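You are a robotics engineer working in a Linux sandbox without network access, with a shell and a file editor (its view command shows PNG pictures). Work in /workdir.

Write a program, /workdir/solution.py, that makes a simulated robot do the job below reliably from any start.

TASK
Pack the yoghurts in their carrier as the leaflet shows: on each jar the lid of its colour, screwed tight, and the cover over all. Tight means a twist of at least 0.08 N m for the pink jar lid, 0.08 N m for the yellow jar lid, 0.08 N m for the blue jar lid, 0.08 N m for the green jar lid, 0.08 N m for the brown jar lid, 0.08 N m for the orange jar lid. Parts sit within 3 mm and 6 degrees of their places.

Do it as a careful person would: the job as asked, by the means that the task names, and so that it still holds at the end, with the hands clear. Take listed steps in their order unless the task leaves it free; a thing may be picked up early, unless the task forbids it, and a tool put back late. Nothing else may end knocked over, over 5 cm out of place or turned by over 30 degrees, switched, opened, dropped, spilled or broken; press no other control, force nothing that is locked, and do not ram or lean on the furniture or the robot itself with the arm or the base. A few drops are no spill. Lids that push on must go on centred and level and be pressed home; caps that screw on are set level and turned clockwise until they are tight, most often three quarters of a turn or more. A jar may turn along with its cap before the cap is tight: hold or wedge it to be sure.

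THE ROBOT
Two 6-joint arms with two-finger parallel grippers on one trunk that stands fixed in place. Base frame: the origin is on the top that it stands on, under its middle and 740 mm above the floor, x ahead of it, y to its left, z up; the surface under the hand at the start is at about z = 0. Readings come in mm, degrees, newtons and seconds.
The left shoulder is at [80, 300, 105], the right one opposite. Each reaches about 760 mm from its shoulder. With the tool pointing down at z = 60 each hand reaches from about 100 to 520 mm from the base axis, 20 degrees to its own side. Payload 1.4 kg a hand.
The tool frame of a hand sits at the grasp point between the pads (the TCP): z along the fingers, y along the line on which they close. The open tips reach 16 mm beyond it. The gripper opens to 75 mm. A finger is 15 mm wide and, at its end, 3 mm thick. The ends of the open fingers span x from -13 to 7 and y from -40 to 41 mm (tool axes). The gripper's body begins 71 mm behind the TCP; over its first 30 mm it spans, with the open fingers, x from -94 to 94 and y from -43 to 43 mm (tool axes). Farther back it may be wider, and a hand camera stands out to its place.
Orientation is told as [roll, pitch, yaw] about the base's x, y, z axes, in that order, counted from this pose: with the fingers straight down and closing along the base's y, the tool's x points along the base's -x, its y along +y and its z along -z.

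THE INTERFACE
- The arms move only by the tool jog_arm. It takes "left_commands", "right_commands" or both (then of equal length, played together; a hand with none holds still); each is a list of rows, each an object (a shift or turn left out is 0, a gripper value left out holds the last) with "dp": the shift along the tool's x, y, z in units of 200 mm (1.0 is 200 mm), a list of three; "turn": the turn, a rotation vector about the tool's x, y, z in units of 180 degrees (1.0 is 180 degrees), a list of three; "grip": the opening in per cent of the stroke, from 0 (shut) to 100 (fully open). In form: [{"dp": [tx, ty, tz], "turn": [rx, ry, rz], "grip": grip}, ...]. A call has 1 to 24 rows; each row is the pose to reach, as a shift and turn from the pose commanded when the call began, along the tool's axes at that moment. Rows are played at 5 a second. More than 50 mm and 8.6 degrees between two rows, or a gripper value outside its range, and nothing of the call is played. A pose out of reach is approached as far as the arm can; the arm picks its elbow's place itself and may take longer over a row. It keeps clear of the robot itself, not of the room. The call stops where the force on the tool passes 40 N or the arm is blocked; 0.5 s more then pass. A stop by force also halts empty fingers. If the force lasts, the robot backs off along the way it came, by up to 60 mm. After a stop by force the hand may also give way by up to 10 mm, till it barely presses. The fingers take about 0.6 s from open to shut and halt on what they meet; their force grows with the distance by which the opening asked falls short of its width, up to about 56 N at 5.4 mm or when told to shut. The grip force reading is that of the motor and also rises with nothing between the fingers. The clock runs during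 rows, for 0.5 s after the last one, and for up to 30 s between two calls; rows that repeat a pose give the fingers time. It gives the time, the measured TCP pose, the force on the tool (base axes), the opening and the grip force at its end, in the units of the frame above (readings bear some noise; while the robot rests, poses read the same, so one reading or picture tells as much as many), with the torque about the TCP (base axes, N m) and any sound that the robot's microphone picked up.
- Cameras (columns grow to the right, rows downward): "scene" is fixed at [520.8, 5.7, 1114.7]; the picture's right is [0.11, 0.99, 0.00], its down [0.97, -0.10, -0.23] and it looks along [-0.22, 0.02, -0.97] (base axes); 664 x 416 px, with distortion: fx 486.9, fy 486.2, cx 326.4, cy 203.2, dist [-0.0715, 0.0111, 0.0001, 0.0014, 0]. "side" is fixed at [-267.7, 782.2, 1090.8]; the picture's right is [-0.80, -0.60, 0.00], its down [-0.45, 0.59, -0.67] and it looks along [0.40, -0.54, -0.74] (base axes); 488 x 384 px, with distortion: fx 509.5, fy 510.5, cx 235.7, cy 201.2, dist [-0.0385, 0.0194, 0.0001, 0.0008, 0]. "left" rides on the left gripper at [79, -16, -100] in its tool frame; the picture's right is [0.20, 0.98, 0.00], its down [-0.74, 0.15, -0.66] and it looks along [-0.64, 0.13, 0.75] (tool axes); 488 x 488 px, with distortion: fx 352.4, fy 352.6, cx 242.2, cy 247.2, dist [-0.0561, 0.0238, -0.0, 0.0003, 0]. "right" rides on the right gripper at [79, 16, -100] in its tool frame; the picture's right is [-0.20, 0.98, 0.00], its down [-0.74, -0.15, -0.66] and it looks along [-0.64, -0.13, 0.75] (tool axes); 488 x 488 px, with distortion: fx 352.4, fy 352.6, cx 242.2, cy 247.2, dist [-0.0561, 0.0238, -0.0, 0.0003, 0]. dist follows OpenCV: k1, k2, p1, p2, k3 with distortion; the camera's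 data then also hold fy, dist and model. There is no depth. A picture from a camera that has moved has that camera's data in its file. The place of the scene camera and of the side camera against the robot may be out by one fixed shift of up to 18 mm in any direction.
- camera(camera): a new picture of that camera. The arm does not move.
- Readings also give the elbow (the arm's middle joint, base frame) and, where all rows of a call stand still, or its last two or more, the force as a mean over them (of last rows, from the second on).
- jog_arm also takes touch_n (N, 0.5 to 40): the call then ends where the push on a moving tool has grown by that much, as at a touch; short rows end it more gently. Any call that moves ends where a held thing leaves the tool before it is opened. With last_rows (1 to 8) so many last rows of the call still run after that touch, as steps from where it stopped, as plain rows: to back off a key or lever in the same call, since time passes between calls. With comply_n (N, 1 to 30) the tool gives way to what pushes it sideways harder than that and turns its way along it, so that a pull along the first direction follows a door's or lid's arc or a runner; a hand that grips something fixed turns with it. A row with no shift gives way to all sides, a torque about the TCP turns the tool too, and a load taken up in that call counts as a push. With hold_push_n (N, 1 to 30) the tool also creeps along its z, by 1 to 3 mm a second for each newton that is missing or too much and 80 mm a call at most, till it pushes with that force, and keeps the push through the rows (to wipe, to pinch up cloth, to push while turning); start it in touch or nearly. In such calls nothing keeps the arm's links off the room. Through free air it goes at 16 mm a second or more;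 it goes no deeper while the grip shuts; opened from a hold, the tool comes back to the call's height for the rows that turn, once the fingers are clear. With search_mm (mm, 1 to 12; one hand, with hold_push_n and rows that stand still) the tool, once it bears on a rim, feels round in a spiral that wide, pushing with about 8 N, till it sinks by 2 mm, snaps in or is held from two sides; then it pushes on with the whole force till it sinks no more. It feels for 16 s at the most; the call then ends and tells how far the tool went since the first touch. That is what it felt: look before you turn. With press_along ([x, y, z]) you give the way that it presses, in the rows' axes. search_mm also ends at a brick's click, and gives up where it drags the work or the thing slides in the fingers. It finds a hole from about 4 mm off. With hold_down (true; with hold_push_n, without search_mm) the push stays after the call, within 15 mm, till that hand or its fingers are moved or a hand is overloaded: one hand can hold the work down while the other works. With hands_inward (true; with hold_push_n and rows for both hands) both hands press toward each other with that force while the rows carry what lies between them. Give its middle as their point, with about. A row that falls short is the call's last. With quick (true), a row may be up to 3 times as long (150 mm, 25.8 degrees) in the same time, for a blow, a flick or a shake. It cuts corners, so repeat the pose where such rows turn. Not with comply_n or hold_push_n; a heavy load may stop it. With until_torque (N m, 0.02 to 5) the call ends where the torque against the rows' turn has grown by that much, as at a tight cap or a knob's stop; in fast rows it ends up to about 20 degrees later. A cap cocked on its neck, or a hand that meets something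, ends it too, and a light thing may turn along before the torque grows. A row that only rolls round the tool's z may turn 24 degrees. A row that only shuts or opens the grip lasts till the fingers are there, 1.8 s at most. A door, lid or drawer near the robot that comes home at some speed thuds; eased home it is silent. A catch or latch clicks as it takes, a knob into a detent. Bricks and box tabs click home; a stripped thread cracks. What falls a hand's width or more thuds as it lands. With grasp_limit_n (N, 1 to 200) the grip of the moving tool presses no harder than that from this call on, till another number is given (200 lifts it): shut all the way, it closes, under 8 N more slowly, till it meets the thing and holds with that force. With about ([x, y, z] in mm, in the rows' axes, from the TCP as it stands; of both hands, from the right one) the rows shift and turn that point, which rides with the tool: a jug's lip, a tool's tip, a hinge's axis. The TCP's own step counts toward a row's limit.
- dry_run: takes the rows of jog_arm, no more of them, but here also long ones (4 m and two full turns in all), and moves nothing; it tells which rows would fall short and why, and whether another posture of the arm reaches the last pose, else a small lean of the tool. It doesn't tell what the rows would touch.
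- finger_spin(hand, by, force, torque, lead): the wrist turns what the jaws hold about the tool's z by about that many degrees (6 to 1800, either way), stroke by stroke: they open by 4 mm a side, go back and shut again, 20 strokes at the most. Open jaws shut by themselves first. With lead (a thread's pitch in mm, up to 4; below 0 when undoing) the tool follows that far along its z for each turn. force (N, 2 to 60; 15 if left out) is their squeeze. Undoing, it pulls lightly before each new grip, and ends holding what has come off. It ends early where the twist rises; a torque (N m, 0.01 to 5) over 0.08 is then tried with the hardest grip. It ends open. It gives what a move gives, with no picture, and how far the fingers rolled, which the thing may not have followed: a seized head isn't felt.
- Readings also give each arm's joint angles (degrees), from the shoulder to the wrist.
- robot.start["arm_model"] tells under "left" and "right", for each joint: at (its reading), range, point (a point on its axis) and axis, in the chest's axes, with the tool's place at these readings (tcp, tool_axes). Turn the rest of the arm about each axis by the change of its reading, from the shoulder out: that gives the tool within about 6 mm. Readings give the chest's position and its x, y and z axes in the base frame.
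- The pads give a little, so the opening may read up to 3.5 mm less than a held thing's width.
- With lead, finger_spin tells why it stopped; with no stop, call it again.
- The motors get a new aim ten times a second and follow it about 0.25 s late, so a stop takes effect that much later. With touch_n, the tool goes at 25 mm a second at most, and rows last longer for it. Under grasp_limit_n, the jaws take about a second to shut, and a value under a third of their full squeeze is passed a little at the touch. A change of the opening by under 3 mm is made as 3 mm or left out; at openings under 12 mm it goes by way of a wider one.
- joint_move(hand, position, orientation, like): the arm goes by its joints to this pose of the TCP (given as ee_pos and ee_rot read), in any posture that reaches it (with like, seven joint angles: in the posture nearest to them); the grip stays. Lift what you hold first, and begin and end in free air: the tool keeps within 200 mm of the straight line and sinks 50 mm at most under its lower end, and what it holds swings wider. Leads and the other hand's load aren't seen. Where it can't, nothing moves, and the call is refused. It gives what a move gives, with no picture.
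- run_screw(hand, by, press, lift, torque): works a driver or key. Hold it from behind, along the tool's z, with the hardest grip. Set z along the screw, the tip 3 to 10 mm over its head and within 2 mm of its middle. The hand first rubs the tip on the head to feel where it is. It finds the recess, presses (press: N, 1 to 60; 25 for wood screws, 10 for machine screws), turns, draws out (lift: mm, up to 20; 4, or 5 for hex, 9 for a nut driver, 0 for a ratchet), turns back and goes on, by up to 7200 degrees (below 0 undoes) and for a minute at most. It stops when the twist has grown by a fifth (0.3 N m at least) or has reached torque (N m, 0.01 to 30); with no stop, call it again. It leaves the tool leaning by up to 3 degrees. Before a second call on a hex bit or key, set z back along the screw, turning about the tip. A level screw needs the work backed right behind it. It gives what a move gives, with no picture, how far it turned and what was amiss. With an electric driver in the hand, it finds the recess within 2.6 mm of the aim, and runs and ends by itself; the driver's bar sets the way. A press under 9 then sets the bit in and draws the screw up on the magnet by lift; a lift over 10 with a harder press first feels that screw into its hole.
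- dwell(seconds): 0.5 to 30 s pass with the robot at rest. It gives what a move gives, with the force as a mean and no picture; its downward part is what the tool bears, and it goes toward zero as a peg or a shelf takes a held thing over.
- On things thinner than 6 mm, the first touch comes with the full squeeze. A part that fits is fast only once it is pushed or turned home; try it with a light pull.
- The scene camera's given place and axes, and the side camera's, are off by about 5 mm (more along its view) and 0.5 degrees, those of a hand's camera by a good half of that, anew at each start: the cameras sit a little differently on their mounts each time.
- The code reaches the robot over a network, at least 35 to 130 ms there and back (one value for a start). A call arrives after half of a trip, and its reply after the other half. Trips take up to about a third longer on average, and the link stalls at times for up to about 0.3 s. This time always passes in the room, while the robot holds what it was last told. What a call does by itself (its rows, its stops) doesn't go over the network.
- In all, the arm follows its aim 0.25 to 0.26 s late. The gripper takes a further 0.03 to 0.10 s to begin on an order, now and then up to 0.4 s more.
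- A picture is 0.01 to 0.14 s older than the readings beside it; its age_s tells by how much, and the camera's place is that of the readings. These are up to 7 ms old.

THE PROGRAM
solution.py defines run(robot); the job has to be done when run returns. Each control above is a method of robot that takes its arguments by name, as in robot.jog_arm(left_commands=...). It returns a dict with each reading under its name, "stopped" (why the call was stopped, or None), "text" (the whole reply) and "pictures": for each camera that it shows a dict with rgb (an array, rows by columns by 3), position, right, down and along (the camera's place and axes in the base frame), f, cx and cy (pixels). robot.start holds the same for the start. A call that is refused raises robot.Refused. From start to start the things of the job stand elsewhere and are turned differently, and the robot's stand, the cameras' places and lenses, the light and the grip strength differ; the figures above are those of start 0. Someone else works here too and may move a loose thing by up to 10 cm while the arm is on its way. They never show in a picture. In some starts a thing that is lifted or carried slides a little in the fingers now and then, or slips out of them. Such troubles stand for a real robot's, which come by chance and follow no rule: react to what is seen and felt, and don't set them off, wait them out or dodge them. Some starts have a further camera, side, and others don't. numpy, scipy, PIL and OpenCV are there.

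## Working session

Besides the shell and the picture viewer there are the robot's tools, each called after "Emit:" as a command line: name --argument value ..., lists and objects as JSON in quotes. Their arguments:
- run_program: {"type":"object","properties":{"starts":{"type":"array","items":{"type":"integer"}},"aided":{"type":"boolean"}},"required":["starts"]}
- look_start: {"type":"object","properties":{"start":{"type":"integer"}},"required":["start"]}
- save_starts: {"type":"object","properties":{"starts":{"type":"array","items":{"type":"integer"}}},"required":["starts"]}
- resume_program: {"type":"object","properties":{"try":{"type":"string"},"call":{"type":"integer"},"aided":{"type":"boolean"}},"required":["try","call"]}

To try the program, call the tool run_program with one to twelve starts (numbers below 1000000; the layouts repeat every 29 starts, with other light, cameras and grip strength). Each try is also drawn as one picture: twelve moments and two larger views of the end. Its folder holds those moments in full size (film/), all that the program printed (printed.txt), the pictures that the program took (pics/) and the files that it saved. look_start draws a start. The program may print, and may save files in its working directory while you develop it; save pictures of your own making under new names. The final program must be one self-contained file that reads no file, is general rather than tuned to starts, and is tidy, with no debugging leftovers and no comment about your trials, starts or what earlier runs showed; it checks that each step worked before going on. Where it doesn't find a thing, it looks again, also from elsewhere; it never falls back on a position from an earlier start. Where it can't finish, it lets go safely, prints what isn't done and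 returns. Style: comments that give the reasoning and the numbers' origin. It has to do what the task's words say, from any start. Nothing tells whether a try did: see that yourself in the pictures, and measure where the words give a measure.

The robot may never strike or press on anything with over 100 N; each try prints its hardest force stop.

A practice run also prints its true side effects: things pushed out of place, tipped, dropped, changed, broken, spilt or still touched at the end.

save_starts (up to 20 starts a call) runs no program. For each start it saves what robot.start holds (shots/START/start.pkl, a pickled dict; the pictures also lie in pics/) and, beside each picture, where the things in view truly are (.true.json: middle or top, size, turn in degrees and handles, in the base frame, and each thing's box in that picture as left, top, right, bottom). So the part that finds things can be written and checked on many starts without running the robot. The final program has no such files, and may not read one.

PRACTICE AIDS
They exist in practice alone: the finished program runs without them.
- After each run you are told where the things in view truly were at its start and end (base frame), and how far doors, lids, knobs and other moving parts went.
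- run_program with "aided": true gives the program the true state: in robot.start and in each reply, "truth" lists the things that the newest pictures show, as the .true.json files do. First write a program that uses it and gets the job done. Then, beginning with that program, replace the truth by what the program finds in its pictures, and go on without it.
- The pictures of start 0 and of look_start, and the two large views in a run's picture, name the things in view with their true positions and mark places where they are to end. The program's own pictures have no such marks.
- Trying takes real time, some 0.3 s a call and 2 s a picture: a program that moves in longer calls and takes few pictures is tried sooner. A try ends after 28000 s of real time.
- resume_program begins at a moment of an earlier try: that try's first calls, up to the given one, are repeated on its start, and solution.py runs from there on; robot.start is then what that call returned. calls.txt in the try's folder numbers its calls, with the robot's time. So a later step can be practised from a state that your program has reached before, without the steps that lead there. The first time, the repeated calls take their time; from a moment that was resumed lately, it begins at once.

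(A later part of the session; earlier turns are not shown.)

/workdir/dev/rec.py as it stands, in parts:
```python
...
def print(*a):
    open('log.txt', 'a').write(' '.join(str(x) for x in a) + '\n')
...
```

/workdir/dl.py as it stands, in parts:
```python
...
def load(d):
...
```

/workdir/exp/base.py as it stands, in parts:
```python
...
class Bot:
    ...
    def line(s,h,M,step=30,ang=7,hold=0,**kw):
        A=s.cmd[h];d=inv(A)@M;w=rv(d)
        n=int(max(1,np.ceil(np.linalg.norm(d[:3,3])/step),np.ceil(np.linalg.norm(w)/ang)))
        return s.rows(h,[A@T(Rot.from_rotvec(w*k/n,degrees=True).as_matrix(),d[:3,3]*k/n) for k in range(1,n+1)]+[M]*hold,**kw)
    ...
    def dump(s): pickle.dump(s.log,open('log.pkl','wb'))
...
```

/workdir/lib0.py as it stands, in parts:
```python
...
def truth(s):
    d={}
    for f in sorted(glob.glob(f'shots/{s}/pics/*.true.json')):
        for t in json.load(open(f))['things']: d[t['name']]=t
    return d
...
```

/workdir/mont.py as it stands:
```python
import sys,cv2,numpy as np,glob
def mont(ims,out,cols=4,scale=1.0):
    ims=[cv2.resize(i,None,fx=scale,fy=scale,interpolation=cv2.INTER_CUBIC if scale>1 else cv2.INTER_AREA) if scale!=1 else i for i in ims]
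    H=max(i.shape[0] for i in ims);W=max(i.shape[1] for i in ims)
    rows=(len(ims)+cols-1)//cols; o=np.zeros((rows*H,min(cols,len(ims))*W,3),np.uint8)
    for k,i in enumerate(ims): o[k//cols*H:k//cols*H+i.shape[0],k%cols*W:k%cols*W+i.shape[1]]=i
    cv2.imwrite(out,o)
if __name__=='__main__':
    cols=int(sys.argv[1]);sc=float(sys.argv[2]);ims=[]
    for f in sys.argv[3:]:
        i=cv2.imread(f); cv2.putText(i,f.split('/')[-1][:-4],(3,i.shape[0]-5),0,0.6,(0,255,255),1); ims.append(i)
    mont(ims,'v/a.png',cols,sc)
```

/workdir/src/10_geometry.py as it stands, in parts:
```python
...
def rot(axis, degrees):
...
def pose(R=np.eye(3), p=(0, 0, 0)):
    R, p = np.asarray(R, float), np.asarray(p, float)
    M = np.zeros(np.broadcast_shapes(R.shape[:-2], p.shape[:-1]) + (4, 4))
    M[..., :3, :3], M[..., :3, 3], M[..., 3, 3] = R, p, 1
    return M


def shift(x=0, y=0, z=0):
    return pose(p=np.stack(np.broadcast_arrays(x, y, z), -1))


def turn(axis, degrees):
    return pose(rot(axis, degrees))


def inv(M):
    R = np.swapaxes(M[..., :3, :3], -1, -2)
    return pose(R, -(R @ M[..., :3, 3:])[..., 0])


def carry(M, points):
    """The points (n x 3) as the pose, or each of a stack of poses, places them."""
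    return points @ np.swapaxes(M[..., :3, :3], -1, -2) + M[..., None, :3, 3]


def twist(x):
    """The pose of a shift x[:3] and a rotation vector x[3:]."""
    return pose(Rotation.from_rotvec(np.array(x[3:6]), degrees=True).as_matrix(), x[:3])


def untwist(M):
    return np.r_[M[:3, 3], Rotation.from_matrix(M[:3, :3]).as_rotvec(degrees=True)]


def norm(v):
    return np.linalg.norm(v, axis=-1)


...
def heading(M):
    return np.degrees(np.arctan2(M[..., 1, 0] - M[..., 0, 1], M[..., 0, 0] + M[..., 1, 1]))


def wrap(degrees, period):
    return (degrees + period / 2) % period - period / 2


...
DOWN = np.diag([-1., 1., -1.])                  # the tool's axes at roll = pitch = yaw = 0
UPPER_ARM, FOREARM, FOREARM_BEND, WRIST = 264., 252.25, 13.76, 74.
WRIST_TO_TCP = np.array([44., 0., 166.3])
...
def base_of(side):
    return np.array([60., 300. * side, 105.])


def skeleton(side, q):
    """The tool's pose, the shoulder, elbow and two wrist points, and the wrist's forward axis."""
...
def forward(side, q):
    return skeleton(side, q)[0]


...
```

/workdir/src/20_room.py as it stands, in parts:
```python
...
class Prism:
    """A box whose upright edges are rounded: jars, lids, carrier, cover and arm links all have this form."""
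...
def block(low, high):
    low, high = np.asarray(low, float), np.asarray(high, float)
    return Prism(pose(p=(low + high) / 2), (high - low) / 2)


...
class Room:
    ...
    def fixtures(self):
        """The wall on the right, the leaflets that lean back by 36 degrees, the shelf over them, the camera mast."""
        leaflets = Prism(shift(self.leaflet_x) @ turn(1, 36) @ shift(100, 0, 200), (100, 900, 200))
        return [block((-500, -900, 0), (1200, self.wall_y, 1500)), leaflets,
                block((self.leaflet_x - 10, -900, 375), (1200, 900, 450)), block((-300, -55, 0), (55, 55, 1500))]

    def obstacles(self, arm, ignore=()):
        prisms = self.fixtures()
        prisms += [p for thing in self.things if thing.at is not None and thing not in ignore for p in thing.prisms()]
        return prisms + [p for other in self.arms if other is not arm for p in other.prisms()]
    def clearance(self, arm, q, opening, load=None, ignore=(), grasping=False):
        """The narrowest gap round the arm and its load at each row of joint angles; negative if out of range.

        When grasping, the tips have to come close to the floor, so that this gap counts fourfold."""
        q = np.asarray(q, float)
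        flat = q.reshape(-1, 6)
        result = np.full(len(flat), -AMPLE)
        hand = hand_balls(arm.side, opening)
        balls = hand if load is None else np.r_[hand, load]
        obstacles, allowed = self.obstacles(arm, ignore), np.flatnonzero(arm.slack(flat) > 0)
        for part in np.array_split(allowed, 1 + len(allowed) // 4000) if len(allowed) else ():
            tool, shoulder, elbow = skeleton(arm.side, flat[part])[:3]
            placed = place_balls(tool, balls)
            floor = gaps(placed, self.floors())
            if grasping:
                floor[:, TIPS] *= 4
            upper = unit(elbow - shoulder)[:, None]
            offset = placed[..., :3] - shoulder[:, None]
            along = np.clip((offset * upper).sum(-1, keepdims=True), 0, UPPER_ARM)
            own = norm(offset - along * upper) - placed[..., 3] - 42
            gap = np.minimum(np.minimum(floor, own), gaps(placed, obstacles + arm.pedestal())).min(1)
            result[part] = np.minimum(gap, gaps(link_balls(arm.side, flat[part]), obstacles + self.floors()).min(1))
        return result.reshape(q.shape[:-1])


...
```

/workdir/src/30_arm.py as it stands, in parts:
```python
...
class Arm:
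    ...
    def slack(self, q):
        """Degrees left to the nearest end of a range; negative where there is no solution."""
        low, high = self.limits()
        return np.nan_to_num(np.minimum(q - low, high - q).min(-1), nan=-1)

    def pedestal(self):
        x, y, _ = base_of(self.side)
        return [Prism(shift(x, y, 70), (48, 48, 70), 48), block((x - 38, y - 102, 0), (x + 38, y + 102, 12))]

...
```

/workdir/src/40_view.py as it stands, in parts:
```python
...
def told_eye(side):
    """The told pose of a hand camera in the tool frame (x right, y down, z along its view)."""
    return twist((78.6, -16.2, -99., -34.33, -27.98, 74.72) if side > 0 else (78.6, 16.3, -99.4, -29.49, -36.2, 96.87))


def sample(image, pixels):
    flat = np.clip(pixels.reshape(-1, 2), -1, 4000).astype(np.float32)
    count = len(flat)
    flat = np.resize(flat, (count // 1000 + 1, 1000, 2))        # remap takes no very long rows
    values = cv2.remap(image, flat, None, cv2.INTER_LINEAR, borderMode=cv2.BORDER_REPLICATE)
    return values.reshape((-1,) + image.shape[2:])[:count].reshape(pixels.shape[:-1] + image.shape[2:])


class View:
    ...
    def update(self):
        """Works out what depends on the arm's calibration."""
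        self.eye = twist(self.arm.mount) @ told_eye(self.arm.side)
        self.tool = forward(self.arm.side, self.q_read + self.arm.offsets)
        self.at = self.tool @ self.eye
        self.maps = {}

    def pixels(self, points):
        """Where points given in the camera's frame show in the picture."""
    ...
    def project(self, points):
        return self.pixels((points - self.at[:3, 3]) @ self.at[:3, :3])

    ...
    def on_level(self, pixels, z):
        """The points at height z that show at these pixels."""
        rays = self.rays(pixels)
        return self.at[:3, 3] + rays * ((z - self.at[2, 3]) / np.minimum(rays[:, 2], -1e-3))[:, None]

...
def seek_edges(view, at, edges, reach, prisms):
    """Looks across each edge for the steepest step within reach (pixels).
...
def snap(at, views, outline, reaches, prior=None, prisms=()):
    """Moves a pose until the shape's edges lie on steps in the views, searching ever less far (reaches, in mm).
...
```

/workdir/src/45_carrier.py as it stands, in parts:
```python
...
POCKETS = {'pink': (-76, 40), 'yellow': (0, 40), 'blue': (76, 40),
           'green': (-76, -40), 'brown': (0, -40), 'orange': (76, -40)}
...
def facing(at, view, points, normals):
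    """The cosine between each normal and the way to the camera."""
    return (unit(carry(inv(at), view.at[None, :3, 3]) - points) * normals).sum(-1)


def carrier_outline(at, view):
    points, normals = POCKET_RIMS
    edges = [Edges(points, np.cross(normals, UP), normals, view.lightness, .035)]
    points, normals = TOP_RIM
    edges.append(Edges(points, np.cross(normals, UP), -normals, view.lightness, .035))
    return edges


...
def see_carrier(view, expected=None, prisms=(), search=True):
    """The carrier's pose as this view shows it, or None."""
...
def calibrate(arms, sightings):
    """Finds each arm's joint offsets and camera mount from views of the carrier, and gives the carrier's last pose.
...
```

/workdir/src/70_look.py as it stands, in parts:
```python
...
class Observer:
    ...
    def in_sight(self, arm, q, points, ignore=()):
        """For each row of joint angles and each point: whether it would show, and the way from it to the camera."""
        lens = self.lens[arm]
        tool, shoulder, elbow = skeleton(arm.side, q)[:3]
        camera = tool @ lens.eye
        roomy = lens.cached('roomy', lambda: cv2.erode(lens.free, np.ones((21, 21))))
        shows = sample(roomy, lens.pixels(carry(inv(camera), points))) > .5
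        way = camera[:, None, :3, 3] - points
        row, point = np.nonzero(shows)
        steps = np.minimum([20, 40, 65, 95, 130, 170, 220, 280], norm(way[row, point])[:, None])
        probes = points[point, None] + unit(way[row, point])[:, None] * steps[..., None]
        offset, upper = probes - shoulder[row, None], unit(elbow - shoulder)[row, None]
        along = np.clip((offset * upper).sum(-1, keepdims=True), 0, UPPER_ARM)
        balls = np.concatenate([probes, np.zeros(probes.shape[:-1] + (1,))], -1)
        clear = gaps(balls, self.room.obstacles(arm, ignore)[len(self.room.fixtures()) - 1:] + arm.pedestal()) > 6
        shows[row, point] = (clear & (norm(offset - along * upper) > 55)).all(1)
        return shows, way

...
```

View /workdir/runs/012_start9/film.png

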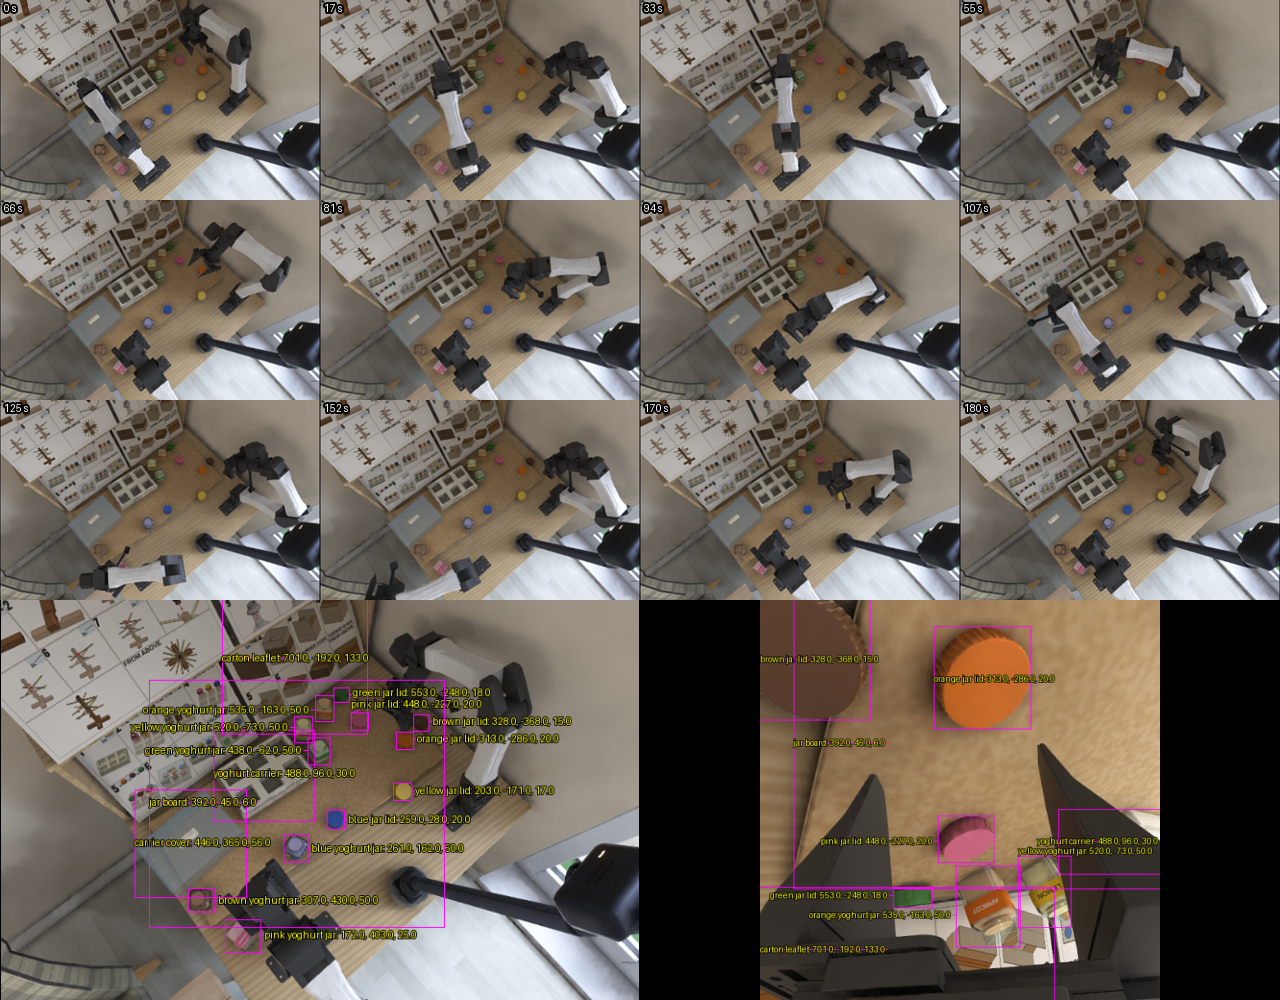

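```bash
cd /workdir; python3 - <<'E'
p='/workdir/src/20_room.py'; s=open(p).read()
s=s.replace('''        """The wall on the right, the leaflets that lean back by 36 degrees, the shelf over them, the camera mast."""
        leaflets = Prism(shift(self.leaflet_x) @ turn(1, 36) @ shift(100, 0, 200), (100, 900, 200))
        return [block((-500, -900, 0), (1200, self.wall_y, 1500)), leaflets,
                block((self.leaflet_x - 10, -900, 375), (1200, 900, 450)), block((-300, -55, 0), (55, 55, 1500))]

    def obstacles(self, arm, ignore=()):
        prisms = self.fixtures()
        prisms += [p for''','''        """The wall on the right, the leaflets that lean back by 36 degrees, the shelf over them, and on the left
        the space over the neighbouring table and chair."""
        leaflets = Prism(shift(self.leaflet_x) @ turn(1, 36) @ shift(100, 0, 200), (100, 900, 200))
        return [block((-500, -900, 0), (1200, self.wall_y, 1500)), leaflets,
                block((self.leaflet_x - 10, -900, 375), (1200, 900, 450)),
                block((-900, 600, 0), (60, 1500, 1500)), block((60, 740, 0), (1200, 1500, 1500))]

    def obstacles(self, arm, ignore=()):
        """The camera mast on the base's axis, the things and the other arm."""
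        prisms = [Prism(shift(0, 0, 30), (50, 50, 30), 50), block((-300, -35, 0), (35, 35, 1500))]
        prisms += [p for''').replace("obstacles, allowed = self.obstacles(arm, ignore), np.flatnonzero(arm.slack(flat) > 0)","obstacles, allowed = self.fixtures() + self.obstacles(arm, ignore), np.flatnonzero(arm.slack(flat) > 0)")
open(p,'w').write(s)
p='/workdir/src/70_look.py'; s=open(p).read()
s=s.replace("self.room.obstacles(arm, ignore)[len(self.room.fixtures()) - 1:] + arm.pedestal()","self.room.obstacles(arm, ignore) + arm.pedestal()")
open(p,'w').write(s)
E
cat >> dl.py <<'E'
def calibrated(d):
    """run with offline calibration; r.G takes true places into the calibrated frame"""
    r=load(d); f=d+'/cal.pkl'
    if not os.path.exists(f):
        S=[];K=[];last=None
        for v in r.views:
            if v.tag in('carrier','survey'):
                at=see_carrier(v,last,search=v.tag=='carrier')
                if at is not None: S.append((v,inv(v.at)@at)); K.append(v.k); last=at
        C=calibrate(list(r.arms.values()),S)
        pickle.dump(({h:(a.offsets,a.mount) for h,a in r.arms.items()},C,[(k,s[1]) for k,s in zip(K,S)]),open(f,'wb'))
    cal,r.C,sg=pickle.load(open(f,'rb'))
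    for h,a in r.arms.items(): a.offsets,a.mount=cal[h]
    for v in r.views: v.update()
    byk={v.k:v for v in r.views}; r.sightings=[(byk[k],m) for k,m in sg]
    t=r.truth['yoghurt carrier']; Ct=pose(rot(2,t['yaw']),[*t['centre'][:2],30]); y=t['yaw']+wrap(heading(r.C)-t['yaw'],180)
    r.G=pose(rot(2,y),[*r.C[:2,3],30])@inv(Ct); return r
def tpose(r,t): return r.G@pose(rot(2,t['yaw']),t['centre'])
RUNS=sorted(glob.glob('/workdir/runs/01[12]_start*'))
E
cat > t1.py <<'E'
from dl import *
COL=list(POCKETS); D=[]
for d in RUNS:
    r=calibrated(d); print(d[-11:],untwist(r.G)[[0,1,5]],end=' ')
    W={}
    for h in r.arms:
        w=[np.median(sample(v.rgb.astype(np.float32),v.pixels(carry(m,np.array([[x,0,18.] for x in range(-90,91,10)])))),0) for v,m in r.sightings if v.arm.name==h and v.tag=='carrier']
        w=np.array(w); W[h]=np.median(w,0); print(h,W[h],np.std(np.log(w[:,[0,2]]/w[:,1:2]),0),end=' ')
    print()
    for v in r.views:
        im=v.rgb.astype(np.float32)
        def add(kind,c,P):
            px=v.project(P); ok=sample(v.free,px)>.99
            if ok.mean()>.8 and norm(P[0]-v.at[:3,3])<420: D.append((kind,c,np.median(sample(im,px[ok]),0)/W[v.arm.name],d,v.k))
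        for c in COL:
            t=v.truth[c+' jar lid']; add('lid',c,carry(tpose(r,t),np.array([[x,y,7.] for x in(-8,0,8) for y in(-8,0,8)])))
            t=v.truth[c+' yoghurt jar']; M=tpose(r,t)
            if t['tilt']==0:
                add('yog',c,carry(M,np.array([[x,y,25.] for x in(-8,0,8) for y in(-8,0,8)])))
                for a in range(4):
                    A=M@turn(2,90*a)
                    if facing(A,v,np.array([[25.,0,5]]),np.array([[1.,0,0]]))[0]>.4:
                        add('band',c,carry(A,np.array([[25.,y,z] for y in range(-16,17,4) for z in(-1,5,11)]))); add('body',c,carry(A,np.array([[25.,y,z] for y in range(-12,13,4) for z in(-14,-20)])))
        add('cork','cork',v.on_level(np.array([[244,60.]]),12)+np.random.normal(0,2,(9,3))*[1,1,0])
pickle.dump(D,open('col.pkl','wb'))
ims=[]
for kinds in(('lid','cork'),('band','cork'),('yog','body','cork')):
    im=np.full((700,640,3),255,np.uint8)
    f=lambda a,b:(int(230+a*260),int(270-b*210))
    for g in np.arange(-2,2.1,.5): cv2.line(im,f(g,-2),f(g,2),(220,)*3); cv2.line(im,f(-2,g),f(2,g),(220,)*3)
    cv2.circle(im,f(0,0),4,(0,0,0))
    C=dict(pink=(200,100,255),yellow=(0,200,220),blue=(255,50,0),green=(0,160,0),brown=(20,40,90),orange=(0,120,255),cork=(150,150,150))
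    for k,c,x,d,_ in sorted(D,key=lambda e:e[0]!='cork'):
        if k in kinds: l=np.log(x+.03); cv2.circle(im,f(l[0]-l[1],l[2]-l[1]),2,C[c],-1 if k!='body' else 1)
    ims.append(im)
mont(ims,'v/a.png',3,.85)
for k in('lid','band','yog','body'):
    for c in COL: X=np.array([x for kk,cc,x,_,_ in D if kk==k and cc==c]); print(k,c,len(X),np.median(X,0),np.percentile(X.max(1),[10,90]))
E
python3 t1.py
```

```text
011_start15 [-1.79  2.67 -0.89] left [204.2  204.24 192.73] [0. 0.] right [214.88 217.88 210.99] [0. 0.] 
011_start19 [-8.71  5.15 -1.75] left [176.8  163.78 143.5 ] [0. 0.] right [214.93 217.68 196.97] [0.   0.01] 
011_start23 [-5.71 -4.2   0.29] left [182.24 186.52 186.21] [0.   0.01] right [221.97 232.85 237.91] [0.   0.01] 
012_start11 [-8.15  7.08 -0.77] left [209.95 211.98 200.5 ] [0.   0.01] right [237.28 239.42 230.04] [0.   0.02] 
012_start13 [-14.36   1.6    0.11] left [174.53 174.65 172.9 ] [0. 0.] right [192.63 196.52 195.35] [0. 0.] 
012_start14 [-12.56   2.16  -0.33] left [222.12 220.64 204.77] [0. 0.] right [223.1  224.86 215.53] [0.   0.01] 
012_start17 [-1.64 -0.82  0.14] left [201.24 198.37 180.81] [0.   0.01] right [241.56 233.93 214.45] [0.01 0.02] 
012_start22 [20.   -3.93  3.72] left [188.01 186.12 169.34] [0.01 0.01] right [215.32 211.27 199.15] [0.01 0.02] 
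012_start25 [-5.14  3.   -2.02] left [231.25 227.44 208.5 ] [0.   0.01] right [234.22 220.06 198.58] [0.01 0.01] 
012_start27 [-14.42   1.19  -0.97] left [164.   165.31 153.44] [0. 0.] right [220.43 212.47 195.08] [0.01 0.01] 
/012_start9 [-2.41 -2.03  0.58] left [152.21 146.36 132.96] [0.01 0.  ] right [220.98 212.65 195.11] [0.01 0.  ] 
lid pink 68 [0.86 0.48 0.63] [0.76 1.  ]
lid yellow 43 [1.01 0.88 0.3 ] [0.84 1.11]
lid blue 43 [0.33 0.48 0.89] [0.69 1.08]
lid green 73 [0.35 0.65 0.34] [0.53 0.72]
lid brown 73 [0.46 0.33 0.26] [0.37 0.53]
lid orange 50 [1.03 0.62 0.27] [0.81 1.21]
band pink 13 [0.76 0.44 0.58] [0.63 1.19]
band yellow 65 [0.73 0.62 0.17] [0.54 0.9 ]
band blue 18 [0.35 0.51 0.99] [0.49 1.16]
band green 31 [0.31 0.56 0.29] [0.46 0.68]
band brown 36 [0.48 0.34 0.29] [0.36 0.6 ]
band orange 49 [0.77 0.43 0.18] [0.64 0.98]
yog pink 15 [1.07 0.95 1.08] [0.95 1.27]
yog yellow 59 [0.89 0.89 0.71] [0.74 1.02]
yog blue 34 [0.88 0.89 1.12] [0.99 1.27]
yog green 43 [0.81 0.86 0.72] [0.78 0.95]
yog brown 41 [0.79 0.67 0.59] [0.68 0.91]
yog orange 45 [0.93 0.79 0.64] [0.72 1.03]
body pink 14 [0.73 0.67 0.71] [0.53 1.13]
body yellow 70 [0.62 0.59 0.43] [0.49 0.77]
body blue 24 [0.7  0.68 0.82] [0.42 1.1 ]
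body green 35 [0.61 0.62 0.48] [0.42 0.79]
body brown 40 [0.56 0.45 0.36] [0.43 0.74]
body orange 52 [0.62 0.51 0.4 ] [0.54 0.75]
```

View /workdir/v/a.png

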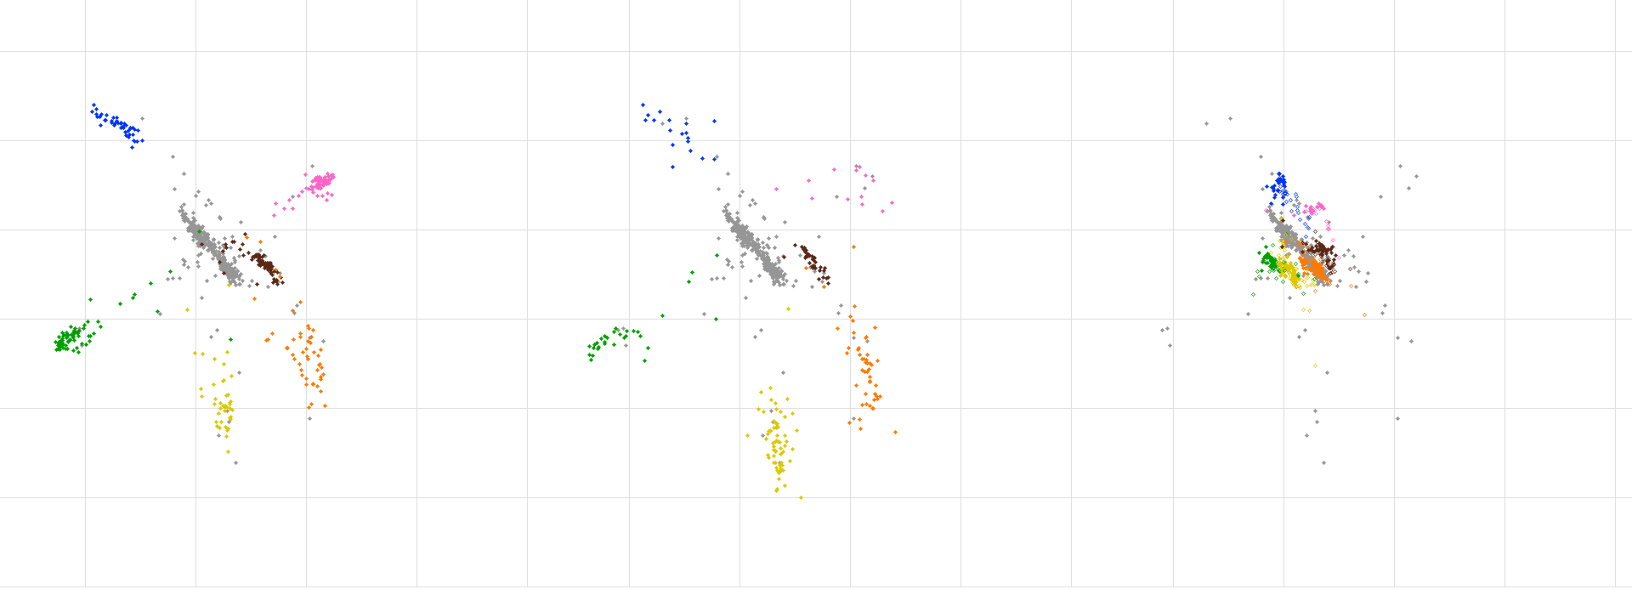

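```bash
cd /workdir; cat > t2.py <<'E'
from dl import *
SIG=np.r_[[2.]*6,[3.]*3,[.3]*3]; A=[];RES=[]
for d in RUNS:
    r=calibrated(d); t=r.truth['yoghurt carrier']; Ct=pose(rot(2,t['yaw']),[*t['centre'][:2],30])
    for h,a in r.arms.items():
        S=[(v,m@turn(2,180*np.round((t['yaw']-heading(v.at@m))/180))) for v,m in r.sightings if v.arm is a]
        q=np.array([v.q_read for v,m in S]); m=np.array([m for v,m in S])
        def f(z):
            x=z[:12]*SIG; E=inv(Ct@turn(2,z[12]*.3))@forward(a.side,q+x[:6])@twist(x[6:])@told_eye(a.side)@m
            return np.r_[(np.c_[E[:,:3,3],Rotation.from_matrix(E[:,:3,:3]).as_rotvec(degrees=True)]/[.5,.5,.5,.15,.15,.15]).ravel(),z]
        res=least_squares(f,np.zeros(13),loss='soft_l1',f_scale=2); x=res.x[:12]*SIG; A.append(x); e=res.fun[:-13].reshape(-1,6)*[.5,.5,.5,.15,.15,.15]
        print(d[-7:],h[0],len(S),x[:9],'rms',np.sqrt((e**2).mean(0)),'max %.1f'%abs(e[:,:3]).max())
print(np.mean(A,0),np.std(A,0))
E
python3 t2.py
```

```text
start15 l 8 [-1.13 -0.29  0.34 -0.47  1.95  0.26  1.58 -3.91 -2.27] rms [0.43 0.35 0.68 0.15 0.15 0.15] max 1.2
start15 r 6 [ 0.96  0.44 -0.85  1.11 -2.2   4.13 -2.78  2.51  3.81] rms [0.55 0.71 0.69 0.11 0.11 0.16] max 1.3
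start19 l 7 [ 0.2   0.09  0.29 -0.56 -1.67 -3.56 -3.4  -1.56  1.36] rms [0.73 0.43 0.99 0.21 0.18 0.15] max 2.0
start19 r 8 [-1.13  2.13 -1.79  3.5  -0.53 -0.07 -2.9  -2.14  0.88] rms [1.08 0.93 1.49 0.19 0.14 0.16] max 2.7
start23 l 8 [ 0.71  0.13  0.32  0.4  -1.36  0.2  -1.72 -0.7   0.93] rms [0.6  0.95 0.67 0.21 0.26 0.2 ] max 1.7
start23 r 6 [-0.72  0.47 -0.27  1.86 -0.73  0.86  2.19  4.15  0.42] rms [0.47 0.53 1.06 0.27 0.23 0.28] max 2.1
start11 l 7 [-0.09  1.05 -1.19  2.35  2.41 -1.35 -1.12 -2.73 -1.1 ] rms [0.65 1.2  1.66 0.28 0.31 0.31] max 2.4
start11 r 6 [-1.31  1.01 -0.15  2.66  0.04 -2.97  2.14 -0.97  1.49] rms [0.51 0.75 1.44 0.32 0.38 0.24] max 3.3
start13 l 7 [ 2.15  2.33 -2.71  4.27 -1.13  0.51 -1.15 -0.74  1.59] rms [1.58 1.56 2.51 0.2  0.23 0.18] max 4.0
start13 r 6 [-0.97  1.99 -1.87  3.82  0.08  2.38  0.4  -1.23  2.45] rms [1.09 1.45 1.64 0.16 0.33 0.24] max 2.9
start14 l 7 [ 1.67  1.88 -2.1   3.59 -0.7   2.16  0.98  2.55  5.32] rms [0.97 1.18 1.88 0.13 0.23 0.2 ] max 3.2
start14 r 6 [-1.63  1.19 -1.39  3.6   0.63  1.08 -1.93 -2.    5.04] rms [1.22 0.65 1.37 0.16 0.2  0.1 ] max 2.7
start17 l 8 [ 0.15 -0.49  0.12  0.17 -0.45 -3.27  2.52 -4.54  1.62] rms [2.04 0.69 0.62 0.34 0.37 0.29] max 5.5
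start17 r 7 [-0.27 -0.01 -0.26  0.83 -0.55 -1.02 -1.28  3.44  2.47] rms [0.61 0.94 1.32 0.25 0.32 0.15] max 3.1
start22 l 7 [ 1.08 -0.15  0.16  0.78 -2.78 -1.93  1.93 -1.18 -2.42] rms [0.47 0.53 0.69 0.28 0.21 0.15] max 1.7
start22 r 6 [  3.55  -5.34   9.14 -12.19  -1.26  -1.1   -0.91  -1.88 -15.54] rms [1.46 2.11 1.94 0.42 0.17 0.21] max 4.5
start25 l 7 [ 0.79 -0.9   1.07 -0.86 -2.62 -0.59  3.51 -1.32 -5.92] rms [0.38 0.4  1.44 0.22 0.13 0.25] max 2.2
start25 r 6 [-1.11  1.48 -1.98  4.22 -1.64 -1.33  0.9   2.07 -0.26] rms [1.95 0.46 2.34 0.27 0.3  0.14] max 4.0
start27 l 7 [ 0.89  1.3  -1.32  2.17 -0.61 -1.22 -4.66 -2.78  4.91] rms [0.92 1.08 1.55 0.13 0.17 0.16] max 2.6
start27 r 7 [-2.16  2.88 -3.21  5.7   0.92  2.29 -0.29  1.28  5.45] rms [27.12  2.6   1.14  0.33  0.24  0.2 ] max 71.7
_start9 l 7 [ 0.32  0.2  -0.83  1.35 -0.41 -0.28 -1.56  3.91  2.13] rms [0.42 1.19 1.94 0.18 0.26 0.11] max 5.1
_start9 r 7 [-0.16  0.15  0.27  0.13 -0.19 -0.54 -3.83  0.5   2.94] rms [0.72 0.74 1.34 0.17 0.13 0.11] max 2.8
[ 0.08  0.52 -0.37  1.29 -0.58 -0.24 -0.52 -0.33  0.69 -0.05  0.12  0.01] [1.32 1.61 2.35 3.44 1.27 1.88 2.22 2.46 4.45 0.18 0.22 0.04]
```

```bash
cd /workdir; cat > t2.py <<'E'
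from dl import *
for d in RUNS:
    r=calibrated(d)
    for h,a in r.arms.items():
        S=[(v,m) for v,m in r.sightings if v.arm is a and v.tag=='carrier']; E=[]
        for v,m in S:
            at,_=snap(v.at@m,[v],carrier_outline,(1.5,1,1))
            f=[seek_edges(v,at,e,2,()) for e in carrier_outline(at,v)]; P,st,n,g=[np.concatenate(x) for x in zip(*f)]
            E.append((v,inv(v.at)@at,P[g],st[g],n[g]))
        v0=S[0][0]; f0=v0.focal.copy(); c0=v0.centre.copy(); d0=v0.distortion.copy()
        def f(z,use):
            o=[]
            for k,(v,m,P,st,n) in enumerate(E):
                v.focal=f0*(1+use*z[0]/100); v.centre=c0+use*z[1:3]; v.distortion=d0+use*np.r_[z[3]/100,0,0,0,0]
                o.append(((v.pixels(carry(m@twist(z[4+6*k:10+6*k]),P))-st)*n).sum(1))
            return np.r_[np.concatenate(o),z[:4]*.01]
        r0=least_squares(f,np.zeros(4+6*len(E)),loss='cauchy',f_scale=.3,args=(0,),max_nfev=12); r1=least_squares(f,np.zeros(4+6*len(E)),loss='cauchy',f_scale=.3,args=(1,),max_nfev=12)
        print(d[-7:],h[0],len(E),'med res %.3f %.3f'%(np.median(abs(r0.fun)),np.median(abs(r1.fun))),r1.x[:4])
E
python3 t2.py
```

```text
start15 l 6 med res 0.258 0.255 [ 0.46 -0.81  0.18  0.1 ]
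start15 r 6 med res 0.165 0.164 [-0.09 -0.36  0.03 -0.04]
start19 l 6 med res 0.145 0.147 [ 0.23 -0.68 -0.46  0.19]
start19 r 6 med res 0.142 0.147 [ 0.55  0.11  2.27 -0.14]
start23 l 6 med res 0.211 0.208 [ 0.14 -0.34 -0.26  0.23]
start23 r 6 med res 0.281 0.272 [ 0.07 -0.87  1.45  0.17]
start11 l 7 med res 0.196 0.187 [ 0.44 -0.16  0.53 -0.05]
start11 r 6 med res 0.206 0.198 [-0.01 -0.78  1.63 -0.34]
start13 l 7 med res 0.190 0.192 [ 0.52 -0.38  0.33  0.09]
start13 r 6 med res 0.138 0.138 [-0.03 -0.3   0.11 -0.04]
start14 l 7 med res 0.286 0.282 [ 0.47 -1.18 -1.16  0.38]
start14 r 6 med res 0.263 0.258 [-0.06 -0.03 -1.98 -0.05]
start17 l 7 med res 0.236 0.235 [-0.55 -1.6  -1.57 -0.24]
start17 r 6 med res 0.232 0.231 [-0.21 -0.6   0.53 -0.37]
start22 l 7 med res 0.159 0.153 [ 0.32 -0.88  0.85  0.01]
start22 r 6 med res 0.169 0.166 [ 0.18  0.87 -0.   -0.09]
start25 l 7 med res 0.171 0.171 [ 0.05 -0.18 -1.29  0.16]
start25 r 6 med res 0.172 0.160 [ 0.06 -1.02  0.38 -0.27]
start27 l 7 med res 0.263 0.260 [ 0.34  0.22  1.78 -0.34]
start27 r 6 med res 0.280 0.266 [ 0.3  -0.07 -2.62 -0.09]
_start9 l 7 med res 0.237 0.234 [ 0.15 -1.1   0.93  0.09]
_start9 r 6 med res 0.186 0.183 [ 0.02 -0.24  0.78 -0.14]
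```

```bash
cd /workdir; cat > t2.py <<'E'
from dl import *
DATA=[]
for d in RUNS:
    r=calibrated(d); t=r.truth['yoghurt carrier']; Ct=pose(rot(2,t['yaw']),[*t['centre'][:2],30])
    if '17' in d[-2:]: continue
    for h,a in r.arms.items():
        S=[(v,m@turn(2,180*np.round((t['yaw']-heading(v.at@m))/180))) for v,m in r.sightings if v.arm is a and norm((v.at@m-r.C)[:3,3])<15]
        DATA.append((d[-7:]+h[0],a.side,Ct,np.array([v.q_read for v,m in S]),np.array([m for v,m in S])))
def fk2(side,q,L):
    yaw=rot(2,q[...,0]); sh=base_of(side)+20*yaw[...,0]; el=sh+(UPPER_ARM+L[0])*(yaw@rot(1,q[...,1]))[...,2]; wr=el+(FOREARM+L[1])*(yaw@rot(1,q[...,1]+q[...,2]-FOREARM_BEND))[...,2]
    p=yaw@rot(1,q[...,1]+q[...,2]+q[...,3]-180); hub=wr-(WRIST+L[2])*p[...,2]; R=p@rot(0,q[...,4])@rot(2,q[...,5])@DOWN
    return pose(R,hub+R@WRIST_TO_TCP)
def torques(side,q):
    tool,sh,el,wr,hub,ahead=skeleton(side,q); ax=rot(2,q[:,0])[...,1]; g=np.array([0,0,-9.81e-3]); com=carry(tool,np.array([[-30,0,-110.]]))[:,0]
    M=[((sh+el)/2,1.4),((el+wr)/2,1.0),(hub,.8),(com,.8)]
    tq=lambda p,a,ms:sum((np.cross(c-p,m*g)*a).sum(-1) for c,m in ms)
    return np.c_[0*q[:,0],tq(sh,ax,M),tq(el,ax,M[1:]),tq(wr,ax,M[2:]),tq(hub,ahead,M[3:]),0*q[:,0]]
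base=np.r_[[2.]*6,[3.]*3,[.3]*3,.3]
for name,ex in dict(none=[0]*17,shift=[4]*3+[0]*14,tilt=[0]*3+[.5]*2+[0]*12,links=[0]*5+[3]*3+[0]*9,flex=[0]*8+[.5,.5,2,2]+[0]*5,gain=[0]*12+[1.5]*5).items():
    SIG=np.r_[base,ex]; X=[];RM=[]
    for nm,side,Ct,q,m in DATA:
        tq=torques(side,q); B=pose(p=base_of(side))
        def f(z):
            x=z*SIG; qq=q+x[:6]+tq*np.r_[0,x[21:25],0]+(q-q.mean(0))*np.r_[0,x[25:30]]/100
            E=inv(Ct@turn(2,x[12]))@B@twist(np.r_[x[13:18],0])@inv(B)@fk2(side,qq,x[18:21])@twist(x[6:12])@told_eye(side)@m
            return np.r_[(np.c_[E[:,:3,3],Rotation.from_matrix(E[:,:3,:3]).as_rotvec(degrees=True)]/[.5,.5,.5,.15,.15,.15]).ravel(),z]
        res=least_squares(f,np.zeros(30),loss='soft_l1',f_scale=2); X.append(res.x*SIG); RM.append(res.cost)
        if name=='shift': print(nm,X[-1][:9],X[-1][13:16],'%.0f'%res.cost)
    u=np.r_[np.arange(9),13+np.flatnonzero(ex)]
    print(name,'cost',np.round(RM).astype(int),'\n  mean',np.mean(X,0)[u],'\n  sd  ',np.std(X,0)[u])
E
python3 t2.py
```

```text
none cost [ 27  25  37  68  45  37  74  52 100  67  70  47  32 120  46  83  53  84  47  37] 
  mean [ 0.1   0.6  -0.41  1.37 -0.59 -0.06 -0.63 -0.28  0.55] 
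  sd   [1.38 1.67 2.46 3.59 1.33 1.82 2.22 2.27 4.64]
start15l [-0.4  -0.04 -0.23 -0.19  1.95  0.2   1.51 -3.76 -1.68] [-4.44 -3.26 -0.58] 23
start15r [ 0.42 -0.09  0.22  0.62 -2.17  4.32 -2.82  2.58  3.53] [-1.43  4.41  1.33] 21
start19l [ 0.8  -0.32  0.91 -0.77 -1.66 -3.61 -3.33 -1.55  0.58] [-1.47 -4.33 -0.35] 34
start19r [ 0.24  0.36  0.63  2.94 -0.53 -0.11 -2.97 -1.8   0.88] [13.5  -1.32  0.04] 34
start23l [ 0.11 -0.08  0.25  0.7  -1.36  0.33 -1.64 -0.78 -0.02] [ 3.95  1.58 -2.17] 42
start23r [-0.73  1.02 -0.89  1.91 -0.75  0.84  2.21  4.13  1.85] [-1.8  -2.05  1.88] 36
start11l [-0.19 -0.06  0.3   2.19  2.38 -1.3  -0.91 -2.78 -3.88] [ 5.92 -3.98 -1.24] 45
start11r [-0.83  0.91  0.43  2.38  0.07 -3.1   2.49 -0.87  1.71] [ 3.97 -1.66  2.49] 47
start13l [ 1.43  0.15  0.25  3.7  -1.11  0.6  -1.46 -0.87 -0.53] [11.86 -3.72 -0.84] 26
start13r [-0.7   1.2  -0.15  3.25  0.14  2.37  1.84 -0.79  2.91] [6.03 2.28 4.07] 29
start14l [ 1.07  0.25  0.4   2.87 -0.7   2.26  0.7   2.39  2.7 ] [ 9.24 -2.02  0.22] 24
start14r [-0.71  0.22  0.77  2.54  0.67  1.01 -1.49 -2.55  3.5 ] [ 8.95 -0.85  3.42] 29
start22l [ 1.04 -0.05  0.61  0.26 -2.79 -1.99  2.07 -1.28 -1.53] [-0.23  0.91  3.41] 31
start22r [ 0.44 -0.02 -0.86 -7.72 -1.06 -0.17  1.24 -0.42  5.44] [-36.12  -2.75   2.2 ] 43
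start25l [ 1.37 -0.05  0.12 -0.84 -2.59 -0.61  3.82 -1.48 -3.4 ] [-6.75 -0.81  2.27] 33
start25r [ 0.    0.32  0.57  3.21 -1.57 -1.45  2.16  1.69 -3.32] [12.45 -0.48  2.98] 27
start27l [ 0.7   0.08  0.15  2.02 -0.7  -1.25 -5.19 -2.95  2.61] [ 6.45 -2.32 -1.8 ] 27
start27r [-0.87  0.84 -0.05  4.67  1.06  2.32  1.44  2.29  2.38] [14.52  1.   -0.5 ] 50
_start9l [ 0.19 -0.52  1.21  0.09 -0.41 -0.26 -1.77  3.76  0.71] [ 3.96 -0.59  4.06] 38
_start9r [-0.33  0.04 -0.23  0.73 -0.16 -0.49 -3.84  0.55  2.48] [-0.3   1.9  -3.32] 36
shift cost [23 21 34 34 42 36 45 47 26 29 24 29 31 43 33 27 27 50 38 36] 
  mean [ 0.15  0.21  0.22  1.23 -0.56 -0.   -0.3  -0.22  0.85  2.41 -0.9   0.88] 
  sd   [ 0.73  0.44  0.52  2.55  1.33  1.87  2.48  2.24  2.5  10.67  2.27  2.16]
tilt cost [ 20  21  15  61  29  30  70  50  98  66  66  46  27 114  27  76  47  82  44  27] 
  mean [ 0.16  0.61 -0.38  1.34 -0.69  0.06 -0.56 -0.17  0.49  0.14 -0.34] 
  sd   [1.43 1.96 2.42 3.53 1.47 1.74 2.23 2.19 4.46 0.49 0.37]
links cost [ 24  21  37  48  45  36  46  49  38  35  31  30  30 106  34  34  30  75  43  35] 
  mean [ 0.09  0.25  0.19  1.2  -0.57 -0.04 -0.36 -0.32  1.83  1.44  1.47 -0.41] 
  sd   [1.38 1.43 1.37 2.74 1.33 1.84 2.37 2.3  5.82 2.14 3.39 3.79]
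flex cost [22 22 36 53 43 34 47 50 50 42 38 34 29 94 36 56 30 79 45 32] 
  mean [ 0.1   0.68 -0.99  1.5  -0.59 -0.07 -0.51 -0.24  1.11  0.    0.06  0.14 -0.19] 
  sd   [1.39 2.51 3.62 3.46 1.33 1.82 2.35 2.25 4.07 0.1  0.26 0.35 1.08]
gain cost [20 19 32 50 39 33 43 50 46 42 32 30 24 93 37 53 27 78 41 33] 
  mean [ 0.1   0.72 -0.77  1.65 -0.58 -0.05 -0.42 -0.25  1.34  0.2   0.37 -0.04  0.07 -0.18] 
  sd   [1.39 1.78 2.62 3.67 1.33 1.85 2.35 2.34 4.55 1.31 0.76 1.1  0.72 0.1 ]
```

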